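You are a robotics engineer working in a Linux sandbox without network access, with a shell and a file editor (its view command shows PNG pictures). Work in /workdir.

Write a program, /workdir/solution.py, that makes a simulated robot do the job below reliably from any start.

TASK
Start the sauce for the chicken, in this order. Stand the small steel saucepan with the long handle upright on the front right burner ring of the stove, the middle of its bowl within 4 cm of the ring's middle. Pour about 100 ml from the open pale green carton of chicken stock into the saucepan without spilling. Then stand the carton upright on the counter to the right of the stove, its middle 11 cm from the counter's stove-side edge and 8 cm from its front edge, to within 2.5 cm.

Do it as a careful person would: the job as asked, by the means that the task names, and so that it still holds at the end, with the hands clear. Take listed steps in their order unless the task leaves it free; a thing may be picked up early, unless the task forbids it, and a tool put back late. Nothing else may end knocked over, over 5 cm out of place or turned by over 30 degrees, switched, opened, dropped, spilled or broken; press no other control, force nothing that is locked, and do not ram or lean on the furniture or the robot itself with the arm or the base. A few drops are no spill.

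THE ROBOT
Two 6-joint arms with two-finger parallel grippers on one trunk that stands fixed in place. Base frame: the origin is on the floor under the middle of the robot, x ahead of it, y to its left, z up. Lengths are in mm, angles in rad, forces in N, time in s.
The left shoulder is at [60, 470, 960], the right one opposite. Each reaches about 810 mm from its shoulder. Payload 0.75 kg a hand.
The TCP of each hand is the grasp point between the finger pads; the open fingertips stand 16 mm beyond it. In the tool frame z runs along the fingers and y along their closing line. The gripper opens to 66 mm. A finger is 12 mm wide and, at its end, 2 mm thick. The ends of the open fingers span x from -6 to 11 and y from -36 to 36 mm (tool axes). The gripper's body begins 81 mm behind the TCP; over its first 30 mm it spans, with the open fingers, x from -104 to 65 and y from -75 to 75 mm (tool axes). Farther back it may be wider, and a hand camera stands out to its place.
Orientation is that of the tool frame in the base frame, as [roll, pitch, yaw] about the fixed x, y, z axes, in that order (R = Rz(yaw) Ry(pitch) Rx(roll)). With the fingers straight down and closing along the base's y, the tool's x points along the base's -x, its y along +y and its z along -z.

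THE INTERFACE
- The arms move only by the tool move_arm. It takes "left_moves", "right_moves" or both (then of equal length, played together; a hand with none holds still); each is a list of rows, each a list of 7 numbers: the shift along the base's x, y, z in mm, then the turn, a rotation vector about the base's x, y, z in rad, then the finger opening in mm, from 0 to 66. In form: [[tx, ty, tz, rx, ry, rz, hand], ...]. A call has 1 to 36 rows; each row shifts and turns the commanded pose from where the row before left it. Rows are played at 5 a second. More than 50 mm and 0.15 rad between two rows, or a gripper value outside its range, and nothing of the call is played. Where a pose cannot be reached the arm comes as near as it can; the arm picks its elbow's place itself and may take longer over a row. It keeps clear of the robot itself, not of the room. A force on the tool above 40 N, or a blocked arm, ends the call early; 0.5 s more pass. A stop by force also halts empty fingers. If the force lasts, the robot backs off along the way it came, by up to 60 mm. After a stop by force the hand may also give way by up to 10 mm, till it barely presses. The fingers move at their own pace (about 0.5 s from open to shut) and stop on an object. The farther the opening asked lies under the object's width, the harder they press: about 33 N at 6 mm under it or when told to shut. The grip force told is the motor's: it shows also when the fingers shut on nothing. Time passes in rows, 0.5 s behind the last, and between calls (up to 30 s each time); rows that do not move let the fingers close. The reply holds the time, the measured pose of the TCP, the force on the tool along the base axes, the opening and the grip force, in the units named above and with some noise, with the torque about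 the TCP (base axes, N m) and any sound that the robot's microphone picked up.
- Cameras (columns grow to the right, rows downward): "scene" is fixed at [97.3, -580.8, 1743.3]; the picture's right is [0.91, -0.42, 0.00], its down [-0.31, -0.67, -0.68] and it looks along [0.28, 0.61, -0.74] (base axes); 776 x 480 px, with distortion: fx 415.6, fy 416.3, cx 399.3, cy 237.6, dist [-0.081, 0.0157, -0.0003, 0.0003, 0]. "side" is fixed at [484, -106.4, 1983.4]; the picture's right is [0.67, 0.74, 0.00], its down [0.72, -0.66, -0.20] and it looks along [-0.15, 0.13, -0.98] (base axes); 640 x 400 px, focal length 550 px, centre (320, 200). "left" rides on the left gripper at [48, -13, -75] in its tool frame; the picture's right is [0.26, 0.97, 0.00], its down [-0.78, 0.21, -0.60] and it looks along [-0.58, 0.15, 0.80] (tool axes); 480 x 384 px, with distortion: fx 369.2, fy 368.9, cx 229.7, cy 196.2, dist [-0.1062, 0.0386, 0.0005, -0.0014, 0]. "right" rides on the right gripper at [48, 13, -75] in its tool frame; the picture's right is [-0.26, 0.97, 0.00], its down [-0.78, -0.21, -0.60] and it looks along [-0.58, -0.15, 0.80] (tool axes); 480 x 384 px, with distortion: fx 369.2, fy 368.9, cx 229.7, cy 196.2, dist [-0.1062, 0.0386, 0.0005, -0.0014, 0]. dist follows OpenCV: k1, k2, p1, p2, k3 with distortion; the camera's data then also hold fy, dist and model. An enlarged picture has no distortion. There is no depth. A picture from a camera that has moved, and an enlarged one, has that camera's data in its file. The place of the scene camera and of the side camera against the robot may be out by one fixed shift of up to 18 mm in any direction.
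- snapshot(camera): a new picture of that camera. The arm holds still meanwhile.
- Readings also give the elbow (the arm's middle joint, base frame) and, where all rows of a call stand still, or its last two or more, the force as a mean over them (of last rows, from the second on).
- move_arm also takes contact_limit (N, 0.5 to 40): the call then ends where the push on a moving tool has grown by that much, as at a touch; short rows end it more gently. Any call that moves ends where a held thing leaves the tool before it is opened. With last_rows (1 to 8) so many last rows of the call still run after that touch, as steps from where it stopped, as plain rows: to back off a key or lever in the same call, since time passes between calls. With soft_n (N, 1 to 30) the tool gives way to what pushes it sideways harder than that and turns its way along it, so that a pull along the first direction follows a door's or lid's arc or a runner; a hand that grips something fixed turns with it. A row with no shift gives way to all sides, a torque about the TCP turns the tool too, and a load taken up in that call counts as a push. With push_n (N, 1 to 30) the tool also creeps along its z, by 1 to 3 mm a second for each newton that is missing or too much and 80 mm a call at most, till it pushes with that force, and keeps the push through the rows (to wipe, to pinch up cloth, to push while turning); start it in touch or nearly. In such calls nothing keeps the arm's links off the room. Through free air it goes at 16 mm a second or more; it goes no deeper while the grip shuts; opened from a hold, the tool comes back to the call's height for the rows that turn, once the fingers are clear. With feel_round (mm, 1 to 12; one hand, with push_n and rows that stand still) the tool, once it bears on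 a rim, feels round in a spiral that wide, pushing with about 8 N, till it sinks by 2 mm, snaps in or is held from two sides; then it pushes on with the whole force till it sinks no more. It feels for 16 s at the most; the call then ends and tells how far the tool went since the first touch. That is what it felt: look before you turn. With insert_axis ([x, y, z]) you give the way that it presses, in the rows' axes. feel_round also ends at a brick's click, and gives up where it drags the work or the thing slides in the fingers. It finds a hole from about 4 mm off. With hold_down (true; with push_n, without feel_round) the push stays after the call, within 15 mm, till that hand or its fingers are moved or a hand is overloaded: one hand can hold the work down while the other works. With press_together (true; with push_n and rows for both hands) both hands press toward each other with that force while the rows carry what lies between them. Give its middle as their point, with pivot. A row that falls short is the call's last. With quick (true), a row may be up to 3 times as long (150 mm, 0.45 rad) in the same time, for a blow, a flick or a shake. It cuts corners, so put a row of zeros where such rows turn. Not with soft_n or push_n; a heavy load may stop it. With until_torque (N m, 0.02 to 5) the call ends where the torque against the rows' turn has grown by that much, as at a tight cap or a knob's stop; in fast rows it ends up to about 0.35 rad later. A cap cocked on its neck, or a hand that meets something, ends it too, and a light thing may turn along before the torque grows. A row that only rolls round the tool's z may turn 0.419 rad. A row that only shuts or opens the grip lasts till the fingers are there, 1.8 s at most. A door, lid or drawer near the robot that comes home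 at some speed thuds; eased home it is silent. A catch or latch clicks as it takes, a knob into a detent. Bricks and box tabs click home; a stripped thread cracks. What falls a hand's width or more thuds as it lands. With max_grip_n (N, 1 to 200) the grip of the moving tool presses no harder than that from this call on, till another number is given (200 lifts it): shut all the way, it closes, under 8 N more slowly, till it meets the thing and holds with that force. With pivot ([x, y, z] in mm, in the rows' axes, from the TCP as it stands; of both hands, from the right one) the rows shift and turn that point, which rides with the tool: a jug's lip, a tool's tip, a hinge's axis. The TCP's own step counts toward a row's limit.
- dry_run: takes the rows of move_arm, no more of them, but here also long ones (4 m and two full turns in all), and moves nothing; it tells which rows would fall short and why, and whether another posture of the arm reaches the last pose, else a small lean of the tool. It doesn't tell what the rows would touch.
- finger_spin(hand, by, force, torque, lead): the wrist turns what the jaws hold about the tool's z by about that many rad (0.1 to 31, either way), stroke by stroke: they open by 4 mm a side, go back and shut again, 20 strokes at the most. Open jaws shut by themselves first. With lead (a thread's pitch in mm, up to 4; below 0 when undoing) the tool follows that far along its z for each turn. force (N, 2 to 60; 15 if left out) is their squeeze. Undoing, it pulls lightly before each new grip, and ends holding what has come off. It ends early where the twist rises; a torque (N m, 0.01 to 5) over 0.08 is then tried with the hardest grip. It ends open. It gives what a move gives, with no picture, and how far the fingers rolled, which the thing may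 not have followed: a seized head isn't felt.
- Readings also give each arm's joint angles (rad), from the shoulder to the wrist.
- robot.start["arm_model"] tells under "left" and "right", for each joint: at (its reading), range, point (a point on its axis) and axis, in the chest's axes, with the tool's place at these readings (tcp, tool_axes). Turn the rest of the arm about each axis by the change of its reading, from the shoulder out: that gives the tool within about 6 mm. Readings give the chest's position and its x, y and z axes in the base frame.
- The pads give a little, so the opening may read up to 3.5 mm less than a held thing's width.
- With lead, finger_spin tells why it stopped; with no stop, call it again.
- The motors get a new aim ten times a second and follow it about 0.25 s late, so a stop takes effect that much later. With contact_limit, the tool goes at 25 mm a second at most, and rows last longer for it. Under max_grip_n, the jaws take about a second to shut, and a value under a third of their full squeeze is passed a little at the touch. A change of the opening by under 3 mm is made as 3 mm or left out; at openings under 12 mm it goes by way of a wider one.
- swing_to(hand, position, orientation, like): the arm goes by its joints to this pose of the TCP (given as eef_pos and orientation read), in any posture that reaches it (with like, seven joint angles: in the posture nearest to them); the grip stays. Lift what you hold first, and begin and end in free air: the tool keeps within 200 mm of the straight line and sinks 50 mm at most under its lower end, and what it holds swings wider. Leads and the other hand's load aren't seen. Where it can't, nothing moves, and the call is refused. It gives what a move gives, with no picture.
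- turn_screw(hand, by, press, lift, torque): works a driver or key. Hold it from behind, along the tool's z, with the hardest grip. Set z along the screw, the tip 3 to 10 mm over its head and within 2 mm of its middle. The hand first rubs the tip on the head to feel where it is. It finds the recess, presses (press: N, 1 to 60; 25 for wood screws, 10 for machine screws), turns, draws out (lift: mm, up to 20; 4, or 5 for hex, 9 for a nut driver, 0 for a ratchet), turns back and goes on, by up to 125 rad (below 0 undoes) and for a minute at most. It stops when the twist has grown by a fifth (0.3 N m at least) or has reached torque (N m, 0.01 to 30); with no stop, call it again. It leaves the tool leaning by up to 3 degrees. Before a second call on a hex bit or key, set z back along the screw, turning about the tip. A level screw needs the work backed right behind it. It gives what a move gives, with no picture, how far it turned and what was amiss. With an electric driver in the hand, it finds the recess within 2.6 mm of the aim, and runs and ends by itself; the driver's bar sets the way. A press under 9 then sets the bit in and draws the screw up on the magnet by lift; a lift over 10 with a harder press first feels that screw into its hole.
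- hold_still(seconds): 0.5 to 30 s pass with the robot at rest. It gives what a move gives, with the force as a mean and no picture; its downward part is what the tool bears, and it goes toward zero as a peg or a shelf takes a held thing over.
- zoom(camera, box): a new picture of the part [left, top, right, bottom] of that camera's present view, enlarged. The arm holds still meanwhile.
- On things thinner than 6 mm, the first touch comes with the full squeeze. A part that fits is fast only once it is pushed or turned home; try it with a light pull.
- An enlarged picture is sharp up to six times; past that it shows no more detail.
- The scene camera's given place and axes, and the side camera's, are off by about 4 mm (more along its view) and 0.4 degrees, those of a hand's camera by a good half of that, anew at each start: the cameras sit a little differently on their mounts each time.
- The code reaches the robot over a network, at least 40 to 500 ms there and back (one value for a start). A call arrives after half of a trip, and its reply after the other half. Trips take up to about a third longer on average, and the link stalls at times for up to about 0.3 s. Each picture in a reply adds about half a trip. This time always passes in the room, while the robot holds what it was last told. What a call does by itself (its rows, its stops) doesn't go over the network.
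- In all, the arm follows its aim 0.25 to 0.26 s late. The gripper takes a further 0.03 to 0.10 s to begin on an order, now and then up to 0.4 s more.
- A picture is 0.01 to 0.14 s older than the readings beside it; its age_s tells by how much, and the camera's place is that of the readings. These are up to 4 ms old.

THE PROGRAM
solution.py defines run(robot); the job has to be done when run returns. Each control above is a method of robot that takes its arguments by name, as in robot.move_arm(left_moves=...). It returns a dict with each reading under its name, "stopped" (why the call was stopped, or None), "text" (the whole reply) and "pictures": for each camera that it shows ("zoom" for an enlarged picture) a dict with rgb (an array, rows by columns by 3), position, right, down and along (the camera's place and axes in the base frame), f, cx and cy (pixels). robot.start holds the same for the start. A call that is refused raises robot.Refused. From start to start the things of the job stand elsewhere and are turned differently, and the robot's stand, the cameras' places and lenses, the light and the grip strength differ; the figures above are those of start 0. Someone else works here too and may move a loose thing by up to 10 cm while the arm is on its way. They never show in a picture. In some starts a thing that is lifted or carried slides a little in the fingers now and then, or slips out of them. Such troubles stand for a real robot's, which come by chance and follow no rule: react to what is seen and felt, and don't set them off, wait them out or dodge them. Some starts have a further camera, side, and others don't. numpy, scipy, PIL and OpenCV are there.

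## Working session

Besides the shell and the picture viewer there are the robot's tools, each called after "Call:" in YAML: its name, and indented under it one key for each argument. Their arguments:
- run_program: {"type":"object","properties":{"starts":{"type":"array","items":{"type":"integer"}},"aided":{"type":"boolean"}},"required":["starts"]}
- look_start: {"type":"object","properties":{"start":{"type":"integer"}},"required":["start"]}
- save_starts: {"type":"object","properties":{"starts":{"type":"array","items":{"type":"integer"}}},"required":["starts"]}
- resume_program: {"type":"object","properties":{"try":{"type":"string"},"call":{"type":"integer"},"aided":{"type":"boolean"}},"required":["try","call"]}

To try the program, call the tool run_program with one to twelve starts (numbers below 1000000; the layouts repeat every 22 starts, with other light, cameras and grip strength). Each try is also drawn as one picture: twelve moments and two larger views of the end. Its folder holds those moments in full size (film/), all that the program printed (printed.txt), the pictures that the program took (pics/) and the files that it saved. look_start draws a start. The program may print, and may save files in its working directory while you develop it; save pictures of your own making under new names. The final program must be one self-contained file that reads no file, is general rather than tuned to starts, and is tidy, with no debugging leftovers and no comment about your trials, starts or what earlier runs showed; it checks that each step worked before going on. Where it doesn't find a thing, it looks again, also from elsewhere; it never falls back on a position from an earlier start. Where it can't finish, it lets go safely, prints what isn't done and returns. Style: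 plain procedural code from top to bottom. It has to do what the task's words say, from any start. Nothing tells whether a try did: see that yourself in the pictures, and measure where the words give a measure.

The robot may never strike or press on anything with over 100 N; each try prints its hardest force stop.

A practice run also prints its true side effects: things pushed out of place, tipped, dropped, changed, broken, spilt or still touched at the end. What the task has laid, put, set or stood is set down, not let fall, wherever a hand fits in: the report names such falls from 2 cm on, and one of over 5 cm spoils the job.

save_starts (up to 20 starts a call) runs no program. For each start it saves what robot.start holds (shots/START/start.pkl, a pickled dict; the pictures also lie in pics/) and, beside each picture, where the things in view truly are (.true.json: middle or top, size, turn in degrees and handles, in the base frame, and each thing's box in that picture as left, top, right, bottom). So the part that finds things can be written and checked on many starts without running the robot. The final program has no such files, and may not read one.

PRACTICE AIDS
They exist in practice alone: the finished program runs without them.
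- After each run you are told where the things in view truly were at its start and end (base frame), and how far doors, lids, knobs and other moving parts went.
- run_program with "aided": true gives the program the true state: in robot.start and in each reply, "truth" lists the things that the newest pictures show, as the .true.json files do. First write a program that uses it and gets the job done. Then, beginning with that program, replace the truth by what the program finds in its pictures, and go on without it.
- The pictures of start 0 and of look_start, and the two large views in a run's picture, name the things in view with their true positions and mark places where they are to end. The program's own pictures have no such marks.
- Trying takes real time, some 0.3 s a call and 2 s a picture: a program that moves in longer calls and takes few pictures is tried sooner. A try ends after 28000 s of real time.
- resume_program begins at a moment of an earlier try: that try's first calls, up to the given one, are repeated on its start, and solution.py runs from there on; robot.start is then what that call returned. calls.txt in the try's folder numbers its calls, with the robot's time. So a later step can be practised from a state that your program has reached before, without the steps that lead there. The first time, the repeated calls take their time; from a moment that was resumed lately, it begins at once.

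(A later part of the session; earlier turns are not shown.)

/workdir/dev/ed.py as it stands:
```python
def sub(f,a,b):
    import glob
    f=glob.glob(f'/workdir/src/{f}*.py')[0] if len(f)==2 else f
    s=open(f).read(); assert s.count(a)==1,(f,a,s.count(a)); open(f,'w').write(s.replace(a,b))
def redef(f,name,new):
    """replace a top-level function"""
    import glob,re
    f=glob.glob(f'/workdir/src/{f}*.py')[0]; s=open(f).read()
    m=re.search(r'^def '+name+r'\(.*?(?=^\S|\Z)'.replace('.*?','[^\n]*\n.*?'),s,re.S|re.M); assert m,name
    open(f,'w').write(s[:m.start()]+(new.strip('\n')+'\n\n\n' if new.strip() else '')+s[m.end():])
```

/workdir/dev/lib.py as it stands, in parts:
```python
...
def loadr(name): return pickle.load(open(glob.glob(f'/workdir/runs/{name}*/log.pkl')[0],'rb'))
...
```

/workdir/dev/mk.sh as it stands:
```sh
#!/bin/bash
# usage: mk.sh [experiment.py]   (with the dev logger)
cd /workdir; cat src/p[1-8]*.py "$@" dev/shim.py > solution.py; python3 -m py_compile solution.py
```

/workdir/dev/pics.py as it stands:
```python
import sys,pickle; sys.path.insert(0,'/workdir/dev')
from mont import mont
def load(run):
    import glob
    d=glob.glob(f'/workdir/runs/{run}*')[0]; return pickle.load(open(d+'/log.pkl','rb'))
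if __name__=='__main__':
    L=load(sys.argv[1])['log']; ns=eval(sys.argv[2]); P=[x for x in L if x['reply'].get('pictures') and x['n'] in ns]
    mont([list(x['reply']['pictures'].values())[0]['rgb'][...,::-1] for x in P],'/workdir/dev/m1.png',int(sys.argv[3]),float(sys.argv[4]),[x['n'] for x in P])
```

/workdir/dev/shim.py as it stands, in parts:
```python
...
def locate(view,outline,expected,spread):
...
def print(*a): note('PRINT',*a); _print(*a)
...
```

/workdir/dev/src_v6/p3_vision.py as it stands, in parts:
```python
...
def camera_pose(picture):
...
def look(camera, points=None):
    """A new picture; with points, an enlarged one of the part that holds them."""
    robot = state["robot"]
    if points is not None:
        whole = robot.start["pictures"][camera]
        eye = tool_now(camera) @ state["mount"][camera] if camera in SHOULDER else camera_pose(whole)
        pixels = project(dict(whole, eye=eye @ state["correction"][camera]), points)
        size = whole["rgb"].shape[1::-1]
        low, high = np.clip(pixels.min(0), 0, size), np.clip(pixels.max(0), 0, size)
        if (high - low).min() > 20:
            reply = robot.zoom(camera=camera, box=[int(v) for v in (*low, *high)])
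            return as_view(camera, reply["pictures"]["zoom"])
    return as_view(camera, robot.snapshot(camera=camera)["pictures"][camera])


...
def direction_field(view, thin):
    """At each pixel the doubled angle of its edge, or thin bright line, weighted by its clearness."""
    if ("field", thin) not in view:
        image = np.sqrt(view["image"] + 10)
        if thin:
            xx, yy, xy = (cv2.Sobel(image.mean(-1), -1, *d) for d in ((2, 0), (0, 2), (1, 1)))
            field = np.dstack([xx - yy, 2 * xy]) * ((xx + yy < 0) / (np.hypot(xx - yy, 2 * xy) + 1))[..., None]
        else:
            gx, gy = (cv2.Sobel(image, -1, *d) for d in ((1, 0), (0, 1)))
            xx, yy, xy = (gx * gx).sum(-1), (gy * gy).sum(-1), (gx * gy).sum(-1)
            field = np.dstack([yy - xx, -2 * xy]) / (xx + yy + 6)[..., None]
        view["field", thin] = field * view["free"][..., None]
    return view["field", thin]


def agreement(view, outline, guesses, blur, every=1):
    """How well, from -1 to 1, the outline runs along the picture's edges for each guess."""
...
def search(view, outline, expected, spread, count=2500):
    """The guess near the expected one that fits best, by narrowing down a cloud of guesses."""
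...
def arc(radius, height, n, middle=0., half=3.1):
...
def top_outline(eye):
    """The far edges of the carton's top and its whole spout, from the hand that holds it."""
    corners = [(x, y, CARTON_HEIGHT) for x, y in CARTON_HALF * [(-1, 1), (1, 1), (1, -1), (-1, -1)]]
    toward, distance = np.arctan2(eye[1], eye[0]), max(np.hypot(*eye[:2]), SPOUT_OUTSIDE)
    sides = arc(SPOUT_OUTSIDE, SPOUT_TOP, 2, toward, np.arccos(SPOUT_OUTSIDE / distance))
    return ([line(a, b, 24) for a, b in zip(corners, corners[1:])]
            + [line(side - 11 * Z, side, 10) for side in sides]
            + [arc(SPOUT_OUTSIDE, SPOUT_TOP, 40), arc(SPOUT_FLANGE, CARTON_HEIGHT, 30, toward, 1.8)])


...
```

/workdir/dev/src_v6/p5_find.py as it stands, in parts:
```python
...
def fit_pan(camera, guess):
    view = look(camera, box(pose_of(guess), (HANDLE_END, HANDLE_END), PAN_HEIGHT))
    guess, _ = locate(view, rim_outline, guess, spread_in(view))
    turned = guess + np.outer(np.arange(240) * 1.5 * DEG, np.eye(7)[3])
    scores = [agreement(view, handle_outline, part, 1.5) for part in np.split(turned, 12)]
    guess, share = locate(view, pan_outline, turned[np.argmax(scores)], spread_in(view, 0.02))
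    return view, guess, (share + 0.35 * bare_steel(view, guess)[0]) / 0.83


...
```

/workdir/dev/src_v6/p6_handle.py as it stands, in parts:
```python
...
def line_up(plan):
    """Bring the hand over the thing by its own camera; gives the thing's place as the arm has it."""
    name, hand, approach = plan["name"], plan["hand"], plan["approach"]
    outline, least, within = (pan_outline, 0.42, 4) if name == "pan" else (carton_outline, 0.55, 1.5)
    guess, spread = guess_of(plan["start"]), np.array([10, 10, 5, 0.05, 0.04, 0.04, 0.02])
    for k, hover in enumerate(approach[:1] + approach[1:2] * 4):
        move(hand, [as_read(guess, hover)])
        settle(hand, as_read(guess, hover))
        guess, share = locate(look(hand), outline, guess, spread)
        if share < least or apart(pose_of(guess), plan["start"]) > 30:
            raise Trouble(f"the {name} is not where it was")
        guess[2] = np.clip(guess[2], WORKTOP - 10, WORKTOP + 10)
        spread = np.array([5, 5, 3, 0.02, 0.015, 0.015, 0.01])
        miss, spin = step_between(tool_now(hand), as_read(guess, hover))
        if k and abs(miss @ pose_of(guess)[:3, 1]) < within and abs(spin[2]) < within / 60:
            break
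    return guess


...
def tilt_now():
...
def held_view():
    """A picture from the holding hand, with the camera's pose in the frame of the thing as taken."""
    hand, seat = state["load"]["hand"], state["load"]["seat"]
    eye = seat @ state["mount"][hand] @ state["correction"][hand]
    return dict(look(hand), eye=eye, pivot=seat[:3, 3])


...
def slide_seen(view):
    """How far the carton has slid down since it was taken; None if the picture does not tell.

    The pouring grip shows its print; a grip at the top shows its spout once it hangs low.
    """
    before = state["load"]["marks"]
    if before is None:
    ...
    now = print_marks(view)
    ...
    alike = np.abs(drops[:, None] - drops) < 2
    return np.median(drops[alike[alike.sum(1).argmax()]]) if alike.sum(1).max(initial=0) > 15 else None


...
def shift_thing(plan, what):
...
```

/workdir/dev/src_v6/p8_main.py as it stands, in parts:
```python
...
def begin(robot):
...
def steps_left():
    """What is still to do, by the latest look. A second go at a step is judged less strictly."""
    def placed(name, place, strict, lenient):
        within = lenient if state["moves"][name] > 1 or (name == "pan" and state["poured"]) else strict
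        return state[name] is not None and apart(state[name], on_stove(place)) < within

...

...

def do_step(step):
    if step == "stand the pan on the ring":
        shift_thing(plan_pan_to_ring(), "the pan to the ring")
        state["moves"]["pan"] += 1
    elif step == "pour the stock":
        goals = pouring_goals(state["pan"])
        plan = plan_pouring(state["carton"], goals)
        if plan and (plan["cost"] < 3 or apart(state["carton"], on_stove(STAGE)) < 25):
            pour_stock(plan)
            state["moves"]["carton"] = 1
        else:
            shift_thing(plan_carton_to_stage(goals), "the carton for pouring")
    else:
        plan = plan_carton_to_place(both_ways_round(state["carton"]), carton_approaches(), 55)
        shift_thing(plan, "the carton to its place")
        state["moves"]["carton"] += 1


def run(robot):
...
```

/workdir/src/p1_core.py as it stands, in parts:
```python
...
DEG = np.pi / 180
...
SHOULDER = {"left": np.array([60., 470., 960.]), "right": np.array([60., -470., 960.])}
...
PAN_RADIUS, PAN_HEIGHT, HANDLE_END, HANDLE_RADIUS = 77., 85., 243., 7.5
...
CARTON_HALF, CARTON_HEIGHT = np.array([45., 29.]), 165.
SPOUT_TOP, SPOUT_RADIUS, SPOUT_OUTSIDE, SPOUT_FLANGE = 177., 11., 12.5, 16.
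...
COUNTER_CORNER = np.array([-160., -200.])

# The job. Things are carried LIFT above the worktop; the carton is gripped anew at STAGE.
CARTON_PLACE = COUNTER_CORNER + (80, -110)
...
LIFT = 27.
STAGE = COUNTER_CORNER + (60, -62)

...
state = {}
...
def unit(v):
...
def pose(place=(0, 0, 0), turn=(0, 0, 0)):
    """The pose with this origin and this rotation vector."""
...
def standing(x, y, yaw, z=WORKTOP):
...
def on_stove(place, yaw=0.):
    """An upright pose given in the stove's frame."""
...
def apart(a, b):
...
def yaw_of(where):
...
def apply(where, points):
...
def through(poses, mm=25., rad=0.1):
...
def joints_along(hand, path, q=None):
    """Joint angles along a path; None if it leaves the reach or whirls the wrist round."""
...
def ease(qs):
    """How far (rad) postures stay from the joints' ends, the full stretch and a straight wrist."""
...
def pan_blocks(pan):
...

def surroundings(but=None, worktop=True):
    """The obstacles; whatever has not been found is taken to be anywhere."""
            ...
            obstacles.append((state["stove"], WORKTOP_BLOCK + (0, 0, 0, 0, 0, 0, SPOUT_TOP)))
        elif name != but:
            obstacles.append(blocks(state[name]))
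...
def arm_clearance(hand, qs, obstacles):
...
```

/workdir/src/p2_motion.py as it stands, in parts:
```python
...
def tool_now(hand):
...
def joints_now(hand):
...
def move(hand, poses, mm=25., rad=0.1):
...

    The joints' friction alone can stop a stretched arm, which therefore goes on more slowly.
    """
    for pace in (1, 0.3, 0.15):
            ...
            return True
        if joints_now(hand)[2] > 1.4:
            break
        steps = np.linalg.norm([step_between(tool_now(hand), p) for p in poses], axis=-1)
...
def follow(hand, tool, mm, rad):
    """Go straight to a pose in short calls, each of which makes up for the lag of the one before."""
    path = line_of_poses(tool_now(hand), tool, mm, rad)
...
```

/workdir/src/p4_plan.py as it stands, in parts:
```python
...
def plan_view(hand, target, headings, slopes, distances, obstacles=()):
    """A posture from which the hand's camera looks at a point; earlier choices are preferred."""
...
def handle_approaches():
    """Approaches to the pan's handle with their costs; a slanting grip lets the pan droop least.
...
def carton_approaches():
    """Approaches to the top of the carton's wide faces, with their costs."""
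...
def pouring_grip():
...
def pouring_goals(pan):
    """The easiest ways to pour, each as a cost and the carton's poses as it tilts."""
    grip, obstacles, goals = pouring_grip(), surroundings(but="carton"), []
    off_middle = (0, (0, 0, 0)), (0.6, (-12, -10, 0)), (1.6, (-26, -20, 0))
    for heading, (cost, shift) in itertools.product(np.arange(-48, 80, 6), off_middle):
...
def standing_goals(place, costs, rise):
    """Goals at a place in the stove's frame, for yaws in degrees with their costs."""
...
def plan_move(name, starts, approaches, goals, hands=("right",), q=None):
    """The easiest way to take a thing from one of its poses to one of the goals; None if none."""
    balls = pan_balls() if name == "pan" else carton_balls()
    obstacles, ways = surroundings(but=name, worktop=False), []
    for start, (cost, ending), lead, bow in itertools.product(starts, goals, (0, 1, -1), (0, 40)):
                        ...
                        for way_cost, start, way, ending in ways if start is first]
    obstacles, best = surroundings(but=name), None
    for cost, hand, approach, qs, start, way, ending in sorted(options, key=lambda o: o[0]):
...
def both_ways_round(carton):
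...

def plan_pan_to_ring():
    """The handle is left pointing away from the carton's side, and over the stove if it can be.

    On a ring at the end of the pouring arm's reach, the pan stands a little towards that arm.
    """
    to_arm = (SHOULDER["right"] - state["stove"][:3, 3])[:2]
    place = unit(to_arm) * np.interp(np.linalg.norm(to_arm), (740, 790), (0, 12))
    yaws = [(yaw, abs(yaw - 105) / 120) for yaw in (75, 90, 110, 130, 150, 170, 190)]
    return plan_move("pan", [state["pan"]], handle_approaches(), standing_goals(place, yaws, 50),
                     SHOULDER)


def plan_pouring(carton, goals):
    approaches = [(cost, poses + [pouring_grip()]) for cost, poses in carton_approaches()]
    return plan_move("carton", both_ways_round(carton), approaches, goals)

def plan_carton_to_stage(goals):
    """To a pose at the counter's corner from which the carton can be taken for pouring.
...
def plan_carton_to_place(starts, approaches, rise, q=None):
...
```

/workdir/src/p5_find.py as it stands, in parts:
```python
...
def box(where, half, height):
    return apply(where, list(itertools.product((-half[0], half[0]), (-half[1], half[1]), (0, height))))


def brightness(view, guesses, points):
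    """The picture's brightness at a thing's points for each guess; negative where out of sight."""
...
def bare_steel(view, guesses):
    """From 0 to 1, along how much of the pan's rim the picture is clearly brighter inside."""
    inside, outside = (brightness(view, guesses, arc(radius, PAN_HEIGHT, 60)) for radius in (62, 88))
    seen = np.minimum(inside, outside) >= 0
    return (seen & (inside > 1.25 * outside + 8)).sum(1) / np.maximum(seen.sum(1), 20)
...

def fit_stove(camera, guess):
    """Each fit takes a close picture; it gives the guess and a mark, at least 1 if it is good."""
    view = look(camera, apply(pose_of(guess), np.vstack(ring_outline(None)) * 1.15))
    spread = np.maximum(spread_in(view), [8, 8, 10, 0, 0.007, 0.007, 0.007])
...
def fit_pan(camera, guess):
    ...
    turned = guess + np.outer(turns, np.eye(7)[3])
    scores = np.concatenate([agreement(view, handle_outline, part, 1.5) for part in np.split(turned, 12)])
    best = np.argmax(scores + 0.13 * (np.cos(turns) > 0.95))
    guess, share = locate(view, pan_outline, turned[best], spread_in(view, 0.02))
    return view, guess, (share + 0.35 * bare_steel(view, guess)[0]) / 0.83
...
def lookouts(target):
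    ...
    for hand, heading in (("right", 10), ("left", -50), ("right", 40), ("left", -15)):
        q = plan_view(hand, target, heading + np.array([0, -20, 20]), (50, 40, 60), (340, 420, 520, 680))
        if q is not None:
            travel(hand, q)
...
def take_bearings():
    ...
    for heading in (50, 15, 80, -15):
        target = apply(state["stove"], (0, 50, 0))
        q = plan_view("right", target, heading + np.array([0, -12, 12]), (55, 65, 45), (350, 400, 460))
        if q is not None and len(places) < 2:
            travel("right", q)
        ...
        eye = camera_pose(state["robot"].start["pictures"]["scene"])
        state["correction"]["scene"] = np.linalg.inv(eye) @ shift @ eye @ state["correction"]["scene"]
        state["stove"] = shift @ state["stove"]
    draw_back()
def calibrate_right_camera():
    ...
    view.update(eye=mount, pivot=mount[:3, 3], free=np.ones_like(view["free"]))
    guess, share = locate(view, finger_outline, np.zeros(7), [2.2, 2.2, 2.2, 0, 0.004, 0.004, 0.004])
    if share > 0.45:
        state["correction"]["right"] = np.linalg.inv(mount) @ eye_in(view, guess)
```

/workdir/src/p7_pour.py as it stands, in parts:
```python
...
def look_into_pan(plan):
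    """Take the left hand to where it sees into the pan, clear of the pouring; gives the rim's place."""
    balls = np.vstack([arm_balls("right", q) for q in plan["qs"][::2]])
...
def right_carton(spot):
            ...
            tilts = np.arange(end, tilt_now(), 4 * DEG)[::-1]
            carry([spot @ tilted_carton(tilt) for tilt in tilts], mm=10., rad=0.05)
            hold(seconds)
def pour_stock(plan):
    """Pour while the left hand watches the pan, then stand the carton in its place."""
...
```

```bash
cd /workdir && export OMP_NUM_THREADS=1 && cat > /tmp/ed5.py <<'EOF'
exec(open('/workdir/dev/ed.py').read())
sub('p1','def surroundings(but=None, worktop=True):','def surroundings(but=(), worktop=True):')
sub('p1','        elif name != but:','        elif name not in but:')
sub('p4','''    grip, obstacles, goals = pouring_grip(), surroundings(but="carton"), []
''','''    obstacles = surroundings(but=("carton", "pan")) + [pan_blocks(pan)]
    grip, goals = pouring_grip(), []
''')
sub('p4','surroundings(but=name, worktop=False)','surroundings(but=[name], worktop=False)')
sub('p4','surroundings(but=name), None','surroundings(but=[name]), None')
redef('p4','plan_pan_to_ring','''
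def plan_pan_to_ring():
    """The handle is left out of the pouring arm's way, and over the stove if it can be.

    On a ring at the end of that arm's reach, the pan stands a little towards it.
    """
    to_arm = (SHOULDER["right"] - state["stove"][:3, 3])[:2]
    place = unit(to_arm) * np.interp(np.linalg.norm(to_arm), (740, 790), (0, 12))
    yaws = []
    for yaw in (75, 90, 110, 130, 150, 170, 190):
        in_the_way = not pouring_goals(on_stove(place, (yaw + 10) * DEG))
        yaws.append((yaw, abs(yaw - 105) / 120 + 3 * in_the_way))
    return plan_move("pan", [state["pan"]], handle_approaches(), standing_goals(place, yaws, 50),
                     SHOULDER)
''')
redef('p8','do_step','''
def do_step(step):
    goals = pouring_goals(state["pan"])
    if step == "stand the pan on the ring" or (step == "pour the stock" and not goals):
        shift_thing(plan_pan_to_ring(), "the pan to the ring")
        state["moves"]["pan"] += 1
    elif step == "pour the stock":
        plan = plan_pouring(state["carton"], goals)
        if plan and (plan["cost"] < 3 or apart(state["carton"], on_stove(STAGE)) < 25):
            pour_stock(plan)
            state["moves"]["carton"] = 1
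        else:
            shift_thing(plan_carton_to_stage(goals), "the carton for pouring")
    else:
        plan = plan_carton_to_place(both_ways_round(state["carton"]), carton_approaches(), 55)
        shift_thing(plan, "the carton to its place")
        state["moves"]["carton"] += 1
''')
EOF
python3 /tmp/ed5.py
cat > dev/t68.py <<'EOF'
# pan plans for all layouts, also displaced
exec(open('/workdir/dev/lib.py').read())
import json
R=loadr('023_start77')
class Rb: start=R['start']
rng=np.random.default_rng(int(sys.argv[1]))
for s in range(int(sys.argv[1]),22,2):
    T={t['name']:t for f in glob.glob(f'/workdir/shots/{s}/pics/*.true.json') for t in json.load(open(f))['things']}
    B=T['front right burner']['top'][:2]; t=T['small saucepan']; y=t['yaw']*DEG; P=np.array(t['centre'][:2])-84*np.array([np.cos(y),np.sin(y)])
    out=[]
    for k in range(4):
        a=rng.uniform(0,6.28); d=np.array([np.cos(a),np.sin(a)])*(90 if k else 0)
        begin(Rb); state['stove']=standing(*B,0); state['carton']=on_stove((-48,-231),87*DEG); Q=P+d; Q[0]=max(Q[0],B[0]-100); state['pan']=standing(*Q,y)
        t0=time.time(); p=plan_pan_to_ring()
        out.append(f'{np.int32(Q-B)} '+('NONE' if p is None else f"{p['hand'][0]} {yaw_of(p['ending'][0])/DEG%360:.0f} c{p['cost']:.1f}"))
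    print(s,np.int32(B),round(y/DEG),' | '.join(out),flush=True)
EOF
(timeout 560 python3 dev/t68.py 0 > dev/o0.txt 2>&1 & timeout 560 python3 dev/t68.py 1 > dev/o1.txt 2>&1; wait); cat dev/o0.txt dev/o1.txt
```

```text
0 [510 100] -87 [-23 164] l 190 c1.5 | [-34 254] l 110 c1.2 | [ 63 187] l 190 c3.2 | [ 66 174] l 190 c3.2
2 [510 100] 87 [-15 202] l 110 c0.1 | [ 61 154] l 110 c1.5 | [-86 146] l 110 c0.1 | [-27 112] l 110 c0.1
4 [510 100] 92 [-44 248] l 110 c0.1 | [ 38 212] l 110 c0.8 | [ -8 165] l 110 c0.1 | [ 45 249] l 110 c0.8
6 [510 100] -88 [-88 147] l 90 c1.1 | [  0 166] l 190 c1.5 | [-100   58] l 190 c2.7 | [-48 228] l 90 c1.2
8 [560 150] 95 [  3 114] l 110 c0.1 | [-83  91] l 110 c0.1 | [-24 199] l 110 c0.1 | [-76 156] l 110 c0.1
10 [ 460 -350] -93 [-15 263] r 130 c0.5 | [ 48 327] r 130 c0.7 | [-58 184] r 150 c0.6 | [-69 192] r 150 c0.6
12 [510 100] 94 [-71 191] l 110 c0.1 | [-100  251] l 110 c0.1 | [ 18 189] l 110 c0.2 | [ 18 180] l 110 c0.1
14 [560 -50] -94 [-76 277] r 190 c1.8 | [-100  204] r 170 c0.7 | [-100  194] r 170 c0.7 | [-100  335] l 130 c1.5
16 [510 100] 176 [ 27 233] l 110 c0.4 | [ 11 144] l 110 c0.2 | [-61 219] l 110 c0.2 | [ -5 316] l 110 c0.2
18 [560 150] 89 [-78  99] l 110 c0.1 | [-9 41] l 110 c0.1 | [ 3 62] l 110 c0.1 | [-100  169] l 110 c0.1
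20 [510 100] 89 [-94 132] l 110 c0.1 | [-100  213] l 110 c0.1 | [-100   81] l 110 c0.1 | [-100  208] l 110 c0.1
1 [610   0] -91 [-100  187] r 190 c1.9 | [-14 160] NONE | [-44 258] NONE | [-15 159] NONE
3 [ 510 -100] 93 [-48 203] l 110 c0.1 | [-100  244] l 110 c0.1 | [ -6 123] l 110 c0.1 | [-100  251] l 110 c0.1
5 [ 510 -100] 85 [-35 131] l 110 c0.1 | [ 53 146] l 110 c1.3 | [-33  41] l 110 c0.1 | [-100  110] l 110 c0.1
7 [510 100] -94 [-18 168] l 190 c1.5 | [ 3 81] l 190 c2.3 | [-47 253] l 90 c1.1 | [-100  194] l 90 c1.1
9 [510  50] -86 [-40 225] l 170 c1.7 | [-100  277] l 110 c1.2 | [-14 311] l 110 c1.3 | [-47 315] l 110 c1.2
11 [510 100] 90 [-38 139] l 110 c0.1 | [-55 227] l 110 c0.1 | [-100  147] l 110 c0.1 | [ 51 127] l 110 c0.9
13 [560 -50] -91 [-35 247] r 170 c3.0 | [-49 159] r 190 c1.3 | [-100  225] r 170 c1.0 | [-50 336] l 150 c1.9
15 [ 560 -150] 85 [-11 133] l 110 c0.5 | [ 77 116] NONE | [-100  124] l 110 c0.1 | [ 55 193] l 110 c2.2
17 [560  50] 95 [ -1 163] l 110 c0.1 | [13 74] l 110 c0.1 | [-70 104] l 110 c0.1 | [ 76 118] l 110 c1.6
19 [510 100] -86 [ 11 220] l 190 c1.5 | [-77 204] l 90 c1.1 | [-75 243] l 90 c1.1 | [ 94 255] l 150 c5.3
21 [510 100] 88 [-99 148] l 110 c0.1 | [-46  75] l 110 c0.1 | [-100   98] l 110 c0.1 | [-100  237] l 110 c0.1
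```

```bash
cd /workdir && export OMP_NUM_THREADS=1 && cat > dev/t69.py <<'EOF'
exec(open('/workdir/dev/lib.py').read())
R=loadr('023_start77')
class Rb: start=R['start']
for B,rel,y in (((610,0),(-14,160),-91),((610,0),(-44,258),-91),((610,0),(-55,190),-91),((560,-150),(77,116),85),((560,-50),(55,260),-91)):
    begin(Rb); state['stove']=standing(*B,0); state['carton']=on_stove((-48,-231),87*DEG); state['pan']=on_stove(rel,y*DEG)
    ok=[]
    for hand in SHOULDER:
        for cost,ap in handle_approaches():
            qs=joints_along(hand,through([state['pan']@p for p in ap[:1]+ap],40,0.2))
            if qs is not None: ok.append((hand[0],np.round(ap[-1][:3,2],1).tolist(),round(float(cost),1),round(float(ease(qs)),2),round(float(arm_clearance(hand,qs,surroundings(but=['pan']))))))
    print(B,rel,y,len(ok),sorted(ok,key=lambda o:-o[3])[:4])
    t=time.time(); p=plan_move('pan',[state['pan']],handle_approaches(),standing_goals((-90,190),[(a,0.) for a in range(0,360,30)],50),SHOULDER)
    print('   near:',None if p is None else (p['hand'],round(p['cost'],1),round(yaw_of(p['ending'][0])/DEG)),'%.0fs'%(time.time()-t))
EOF
python3 dev/t69.py; python3 - <<'EOF'
import glob,re,os,numpy as np
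for d in sorted(glob.glob('/workdir/runs/01[789]_*')+glob.glob('/workdir/runs/02[03]_*')):
    L=open(d+'/notes.txt').read().split('\n'); prev={}; out=[]
    for l in L:
        if 'held' in l: prev={}
        m=re.search(r'FOUND (\w+).*true \[\s*(\S+)\s+(\S+?)\s*\]',l)
        if m:
            p=np.array([float(m[2]),float(m[3])])
            if m[1] in prev and np.linalg.norm(p-prev[m[1]])>12: out.append(f'{m[1]} {prev[m[1]].round()}+{(p-prev[m[1]]).round()}')
            prev[m[1]]=p
    if out: print(os.path.basename(d),out)
EOF
```

```text
(610, 0) (-14, 160) -91 0 []
   near: None 0s
(610, 0) (-44, 258) -91 5 [('l', [0.7, 0.4, -0.6], 0.8, 0.71, 46), ('l', [0.5, 0.4, -0.8], 1.0, 0.69, 43), ('l', [0.7, 0.2, -0.7], 0.4, 0.53, 53), ('l', [0.3, 0.5, -0.8], 1.3, 0.47, 42)]
   near: ('left', np.float64(0.4), -90) 0s
(610, 0) (-55, 190) -91 3 [('l', [0.7, 0.4, -0.6], 0.8, 0.65, 46), ('l', [0.5, 0.4, -0.8], 1.0, 0.45, 43), ('l', [0.7, 0.2, -0.7], 0.4, 0.29, 53)]
   near: ('left', np.float64(0.4), -90) 0s
(560, -150) (77, 116) 85 0 []
   near: None 0s
(560, -50) (55, 260) -91 1 [('l', [0.7, 0.4, -0.6], 0.8, 0.16, 44)]
   near: ('left', np.float64(2.2), -90) 0s
017_start54 ['pan [-16. 264.]+[ 24. -52.]']
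017_start64 ['pan [-94. 132.]+[ 22. -78.]']
018_start46 ['pan [-15. 202.]+[ 47. -46.]']
018_start62 ['pan [-78.  99.]+[68. -5.]']
019_start46 ['pan [-15. 202.]+[-40. -81.]']
019_start76 ['pan [-16. 264.]+[-82. -34.]']
020_start49 ['pan [-35. 131.]+[-51. -37.]']
```

```bash
cd /workdir && export OMP_NUM_THREADS=1 && cat > /tmp/ed6.py <<'EOF'
exec(open('/workdir/dev/ed.py').read())
sub('p4','''    On a ring at the end of that arm's reach, the pan stands a little towards it.
''','''    On a ring at the end of that arm's reach, the pan stands a little towards it. A pan that is
    too hard to take there in one go is first brought nearer.
''')
sub('p4','''    return plan_move("pan", [state["pan"]], handle_approaches(), standing_goals(place, yaws, 50),
                     SHOULDER)
''','''    goals = standing_goals(place, yaws, 50)
    if apart(state["pan"], on_stove(PAN_STAGE)) > 30:
        goals += standing_goals(PAN_STAGE, [(yaw_of(state["pan"]) / DEG, 4.5)], 50)
    return plan_move("pan", [state["pan"]], handle_approaches(), goals, SHOULDER)
''')
sub('p1','''# The job. Things are carried LIFT above the worktop; the carton is gripped anew at STAGE.''','''# The job. Things are carried LIFT above the worktop, and gripped anew at their stages.''')
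sub('p1','''STAGE = COUNTER_CORNER + (60, -62)''','''PAN_STAGE, CARTON_STAGE = np.array([-92., 185.]), COUNTER_CORNER + (60, -62)''')
import re
for f in ('/workdir/src/p4_plan.py','/workdir/src/p8_main.py'):
    s=open(f).read(); s=re.sub(r'\bSTAGE\b','CARTON_STAGE',s); open(f,'w').write(s)
EOF
python3 /tmp/ed6.py; cat > dev/t69.py <<'EOF'
exec(open('/workdir/dev/lib.py').read())
R=loadr('023_start77')
class Rb: start=R['start']
for B,rel,y in (((610,0),(-44,258),-91),((610,0),(-55,190),-91),((560,-50),(55,260),-91),((510,100),(94,255),-86),((560,-50),(-35,247),-91)):
    begin(Rb); state['stove']=standing(*B,0); state['carton']=on_stove((-48,-231),87*DEG); state['pan']=on_stove(rel,y*DEG); out=[]
    for k in range(2):
        p=plan_pan_to_ring()
        out.append(None if p is None else (p['hand'],round(float(p['cost']),1),np.int32(p['ending'][0][:2,3]-B).tolist(),round(yaw_of(p['ending'][0])/DEG)))
        if p is None or apart(p['ending'][0],state['stove'])<20: break
        state['pan']=pose((6,0,0))@p['ending'][0]
    print(B,rel,out)
EOF
python3 dev/t69.py; cat src/p[1-8]*.py > /tmp/clean.py; python3 - <<'EOF'
import ast,re,collections
s=open('/tmp/clean.py').read(); t=ast.parse(s)
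loads=collections.Counter(n.id for n in ast.walk(t) if isinstance(n,ast.Name) and isinstance(n.ctx,ast.Load))
import builtins
defined=set(dir(builtins))
for n in t.body:
    names=[n.name] if isinstance(n,(ast.FunctionDef,ast.ClassDef)) else [x.id for x in ast.walk(n) if isinstance(x,ast.Name) and isinstance(x.ctx,ast.Store)] if isinstance(n,ast.Assign) else [a.asname or a.name for a in n.names] if isinstance(n,(ast.Import,ast.ImportFrom)) else []
    defined|=set(names)
    for k in names:
        if not loads[k]: print('unused',k)
for f in t.body:
    if isinstance(f,ast.FunctionDef):
        st={n.id for n in ast.walk(f) if isinstance(n,ast.Name) and isinstance(n.ctx,ast.Store)}|{n.arg for n in ast.walk(f) if isinstance(n,ast.arg)}|{n.name for n in ast.walk(f) if isinstance(n,(ast.FunctionDef,ast.ExceptHandler)) and n is not f and n.name}
        ld={n.id for n in ast.walk(f) if isinstance(n,ast.Name) and isinstance(n.ctx,ast.Load)}
        if st-ld-{'_'}: print(f.name,'unused locals',st-ld-{'_'})
        if ld-st-defined: print(f.name,'UNDEFINED',ld-st-defined)
for i,l in enumerate(s.split('\n'),1):
    if len(l)>100: print(i,len(l),l.strip()[:70])
print([m.start() for m in re.finditer(r'\n\n\n\n',s)],len(s.split('\n')))
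EOF
```

```text
(610, 0) (-44, 258) [('left', 4.9, [-92, 185], -91), ('right', 1.8, [0, 0], -170)]
(610, 0) (-55, 190) [('left', 4.9, [-92, 185], -91), ('right', 1.8, [0, 0], -170)]
(560, -50) (55, 260) [('left', 6.7, [-92, 185], -91), ('right', 1.0, [0, 0], 170)]
(510, 100) (94, 255) [('left', 5.3, [0, 0], 150)]
(560, -50) (-35, 247) [('right', 2.9, [0, 0], 170)]
unused run
ring_outline unused locals {'eye'}
rim_outline unused locals {'eye'}
finger_outline unused locals {'eye'}
no_cue unused locals {'view', 'guesses'}
308 101 """Go straight to a pose in short calls, each of which makes up for th
417 101 eye = tool_now(camera) @ state["mount"][camera] if camera in SHOULDER 
460 102 """At each pixel the doubled angle of its edge, or thin bright line, w
465 111 field = np.dstack([xx - yy, 2 * xy]) * ((xx + yy < 0) / (np.hypot(xx -
621 101 + [arc(SPOUT_OUTSIDE, SPOUT_TOP, 40), arc(SPOUT_FLANGE, CARTON_HEIGHT,
822 103 return apply(where, list(itertools.product((-half[0], half[0]), (-half
837 101 inside, outside = (brightness(view, guesses, arc(radius, PAN_HEIGHT, 6
863 106 scores = np.concatenate([agreement(view, handle_outline, part, 1.5) fo
879 105 q = plan_view(hand, target, heading + np.array([0, -20, 20]), (50, 40,
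926 103 q = plan_view("right", target, heading + np.array([0, -12, 12]), (55, 
936 102 state["correction"]["scene"] = np.linalg.inv(eye) @ shift @ eye @ stat
946 101 guess, share = locate(view, finger_outline, np.zeros(7), [2.2, 2.2, 2.
954 101 """Bring the hand over the thing by its own camera; gives the thing's 
956 101 outline, least, within = (pan_outline, 0.42, 4) if name == "pan" else 
1014 101 """A picture from the holding hand, with the camera's pose in the fram
1047 103 return np.median(drops[alike[alike.sum(1).argmax()]]) if alike.sum(1).
1132 104 """Take the left hand to where it sees into the pan, clear of the pour
1289 103 within = lenient if state["moves"][name] > 1 or (name == "pan" and sta
[] 1343
```

```bash
cd /workdir && export OMP_NUM_THREADS=1 && cat > dev/t70.py <<'EOF'
exec(open('/workdir/dev/lib.py').read())
import os
for d in sorted(glob.glob('/workdir/runs/019_*')+glob.glob('/workdir/runs/02[03]_*')):
    R=pickle.load(open(d+'/log.pkl','rb')); out=[]; top=(0,)
    for x in R['log']:
        if x['call']!='move_arm': continue
        h='left' if 'left_moves' in x['kw'] else 'right'; state['reading']=x['reply']; q=joints_now(h); ld=x['st'].get('load')
        tl=0
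        if ld and ld['name']=='carton': state['load']=ld; tl=tilt_now()/DEG
        if x['reply']['stopped']: out.append(f"{x['n']}{h[0]} {ld and ld['name']} q{q[2]:.2f},{q[4]:.2f} t{tl:.0f}")
        f=np.linalg.norm(x['reply'][h+'_wrist_force'])
        if tl>10 and f>top[0]: top=(round(f),round(tl),round(q[2],2),round(q[4],2))
    print(os.path.basename(d)[:3],d[-2:],[float(v) for v in top],out if out else '')
EOF
python3 dev/t70.py
```

```text
019 46 [35.0, 55.0, 0.78, 1.2] ['454r carton q1.22,1.19 t2']
019 49 [18.0, 46.0, 1.83, 0.85] ['170r carton q2.13,0.80 t7']
019 55 [31.0, 55.0, 0.98, 1.31] ['36l pan q1.69,1.25 t0']
019 57 [24.0, 46.0, 1.47, 0.83] ['44r pan q0.96,0.59 t0', '46r pan q1.16,0.47 t0', '100r carton q1.04,1.63 t1', '107r carton q1.20,1.56 t1', '114r carton q1.25,1.57 t1', '121r carton q1.30,1.51 t3']
019 62 [36.0, 46.0, 0.52, 0.92] 
019 63 [32.0, 55.0, 0.96, 1.27] 
019 64 [32.0, 55.0, 0.92, 1.27] ['39l pan q1.85,1.27 t0']
019 66 [32.0, 46.0, 0.89, 1.28] 
019 67 [25.0, 46.0, 1.29, 0.91] 
019 69 [18.0, 46.0, 1.86, 0.83] 
019 74 [36.0, 40.0, 0.74, 0.65] ['41l pan q1.61,1.13 t0', '69l pan q1.66,1.10 t0']
019 76 [15.0, 38.0, 2.24, 1.48] 
020 46 [25.0, 48.0, 1.29, 0.82] 
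020 49 [18.0, 38.0, 1.92, 0.75] 
020 53 [25.0, 54.0, 1.28, 1.37] 
020 57 [22.0, 48.0, 1.55, 0.83] ['46r pan q0.87,0.64 t0', '48r pan q1.15,0.45 t0']
020 62 [33.0, 48.0, 0.74, 0.85] 
020 64 [32.0, 46.0, 0.96, 1.24] ['41l pan q1.85,1.10 t0']
020 72 [31.0, 46.0, 0.98, 1.22] 
020 73 [29.0, 46.0, 1.1, 1.23] 
020 74 [37.0, 48.0, 0.72, 0.86] ['42l pan q1.50,1.25 t0']
020 75 [22.0, 46.0, 1.45, 0.89] 
020 84 [31.0, 38.0, 0.91, 0.77] 
020 85 [31.0, 48.0, 1.0, 1.1] 
023 57 [24.0, 47.0, 1.57, 0.83] ['44r pan q1.01,0.55 t0']
023 70 [31.0, 54.0, 0.95, 1.12] 
023 77 [0.0] 
023 78 [33.0, 55.0, 0.93, 1.3] 
023 80 [21.0, 47.0, 1.59, 0.81] ['38r pan q1.50,0.35 t0']
023 81 [19.0, 47.0, 1.83, 0.97] 
023 82 [30.0, 55.0, 1.1, 1.17] 
023 83 [26.0, 46.0, 1.21, 1.0] 
023 85 [33.0, 55.0, 0.93, 1.15] 
023 87 [28.0, 46.0, 1.06, 1.22] 
023 88 [27.0, 54.0, 1.0, 1.28] 
023 89 [25.0, 46.0, 1.25, 0.92] 
```

```bash
cd /workdir && cat > /tmp/ed7.py <<'EOF'
exec(open('/workdir/dev/ed.py').read())
sub('p2','''    The joints' friction alone can stop a stretched arm, which therefore goes on more slowly.
''','''    With a stretched elbow or a straight wrist the joints' friction alone can stop the arm, which
    therefore goes on more slowly.
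''')
sub('p2','''        if joints_now(hand)[2] > 1.4:
''','''        if joints_now(hand)[2] > 1.4 and abs(joints_now(hand)[4]) > 0.5:
''')
sub('p7','for tilt in tilts], mm=10., rad=0.05)','for tilt in tilts], mm=8., rad=0.04)')
sub('p2','"""Go straight to a pose in short calls, each of which makes up for the lag of the one before."""','"""Go straight to a pose in short calls; each makes up for the lag of the one before."""')
sub('p3','''        eye = tool_now(camera) @ state["mount"][camera] if camera in SHOULDER else camera_pose(whole)
''','''        eye = camera_pose(whole) if camera == "scene" else tool_now(camera) @ state["mount"][camera]
''')
sub('p3','"""At each pixel the doubled angle of its edge, or thin bright line, weighted by its clearness."""','"""At each pixel the doubled angle of its edge, or thin bright line, times its clearness."""')
sub('p3','''            field = np.dstack([xx - yy, 2 * xy]) * ((xx + yy < 0) / (np.hypot(xx - yy, 2 * xy) + 1))[..., None]
''','''            weight = (xx + yy < 0) / (np.hypot(xx - yy, 2 * xy) + 1)
            field = np.dstack([xx - yy, 2 * xy]) * weight[..., None]
''')
sub('p3','''            + [arc(SPOUT_OUTSIDE, SPOUT_TOP, 40), arc(SPOUT_FLANGE, CARTON_HEIGHT, 30, toward, 1.8)])
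''','''            + [arc(SPOUT_OUTSIDE, SPOUT_TOP, 40)]
            + [arc(SPOUT_FLANGE, CARTON_HEIGHT, 30, toward, 1.8)])
''')
sub('p5','''    return apply(where, list(itertools.product((-half[0], half[0]), (-half[1], half[1]), (0, height))))
''','''    corners = itertools.product((-half[0], half[0]), (-half[1], half[1]), (0, height))
    return apply(where, list(corners))
''')
sub('p5','''    inside, outside = (brightness(view, guesses, arc(radius, PAN_HEIGHT, 60)) for radius in (62, 88))
''','''    inside, outside = (brightness(view, guesses, arc(r, PAN_HEIGHT, 60)) for r in (62, 88))
''')
sub('p5','''    scores = np.concatenate([agreement(view, handle_outline, part, 1.5) for part in np.split(turned, 12)])
    best = np.argmax(scores + 0.13 * (np.cos(turns) > 0.95))
''','''    scores = [agreement(view, handle_outline, part, 1.5) for part in np.split(turned, 12)]
    best = np.argmax(np.concatenate(scores) + 0.13 * (np.cos(turns) > 0.95))
''')
sub('p5','''        q = plan_view(hand, target, heading + np.array([0, -20, 20]), (50, 40, 60), (340, 420, 520, 680))
''','''        headings = heading + np.array([0, -20, 20])
        q = plan_view(hand, target, headings, (50, 40, 60), (340, 420, 520, 680))
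''')
sub('p5','''        target = apply(state["stove"], (0, 50, 0))
        q = plan_view("right", target, heading + np.array([0, -12, 12]), (55, 65, 45), (350, 400, 460))
''','''        target, headings = apply(state["stove"], (0, 50, 0)), heading + np.array([0, -12, 12])
        q = plan_view("right", target, headings, (55, 65, 45), (350, 400, 460))
''')
sub('p5','''        state["correction"]["scene"] = np.linalg.inv(eye) @ shift @ eye @ state["correction"]["scene"]
''','''        correction = state["correction"]
        correction["scene"] = np.linalg.inv(eye) @ shift @ eye @ correction["scene"]
''')
sub('p5','''    guess, share = locate(view, finger_outline, np.zeros(7), [2.2, 2.2, 2.2, 0, 0.004, 0.004, 0.004])
''','''    spread = [2.2, 2.2, 2.2, 0, 0.004, 0.004, 0.004]
    guess, share = locate(view, finger_outline, np.zeros(7), spread)
''')
sub('p6','''"""Bring the hand over the thing by its own camera; gives the thing's place as the arm has it."""''','''"""Bring the hand over the thing by its own camera; gives its place as the arm has it."""''')
sub('p6','''    outline, least, within = (pan_outline, 0.42, 4) if name == "pan" else (carton_outline, 0.55, 1.5)
''','''    outline, least, within = {"pan": (pan_outline, 0.42, 4),
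                              "carton": (carton_outline, 0.55, 1.5)}[name]
''')
sub('p6','''"""A picture from the holding hand, with the camera's pose in the frame of the thing as taken."""''','''"""A picture from the holding hand, with the camera's pose in the thing's frame as taken."""''')
sub('p6','''    return np.median(drops[alike[alike.sum(1).argmax()]]) if alike.sum(1).max(initial=0) > 15 else None
''','''    votes = alike.sum(1)
    return np.median(drops[alike[votes.argmax()]]) if votes.max(initial=0) > 15 else None
''')
sub('p7','''"""Take the left hand to where it sees into the pan, clear of the pouring; gives the rim's place."""''','''"""Bring the left camera over the pan, clear of the pouring; gives the rim's place."""''')
sub('p8','''        within = lenient if state["moves"][name] > 1 or (name == "pan" and state["poured"]) else strict
''','''        settled = state["moves"][name] > 1 or (name == "pan" and state["poured"])
        within = lenient if settled else strict
''')
sub('p8','"""What is still to do, by the latest look. A second go at a step is judged less strictly."""','"""What is still to do, by the latest look; a second go and a filled pan get more leeway."""')
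sub('p5','''def fit_stove(camera, guess):
    """Each fit takes a close picture; it gives the guess and a mark, at least 1 if it is good."""
''','''# Each fit takes a close picture. It gives that, a better guess, and a mark: at least 1 if good.

def fit_stove(camera, guess):
''')
EOF
python3 /tmp/ed7.py; bash dev/mk.sh; awk 'length>100{print FILENAME": "FNR": "length}' src/*.py; cp -r src dev/src_v7
```

```text
(no output)
```

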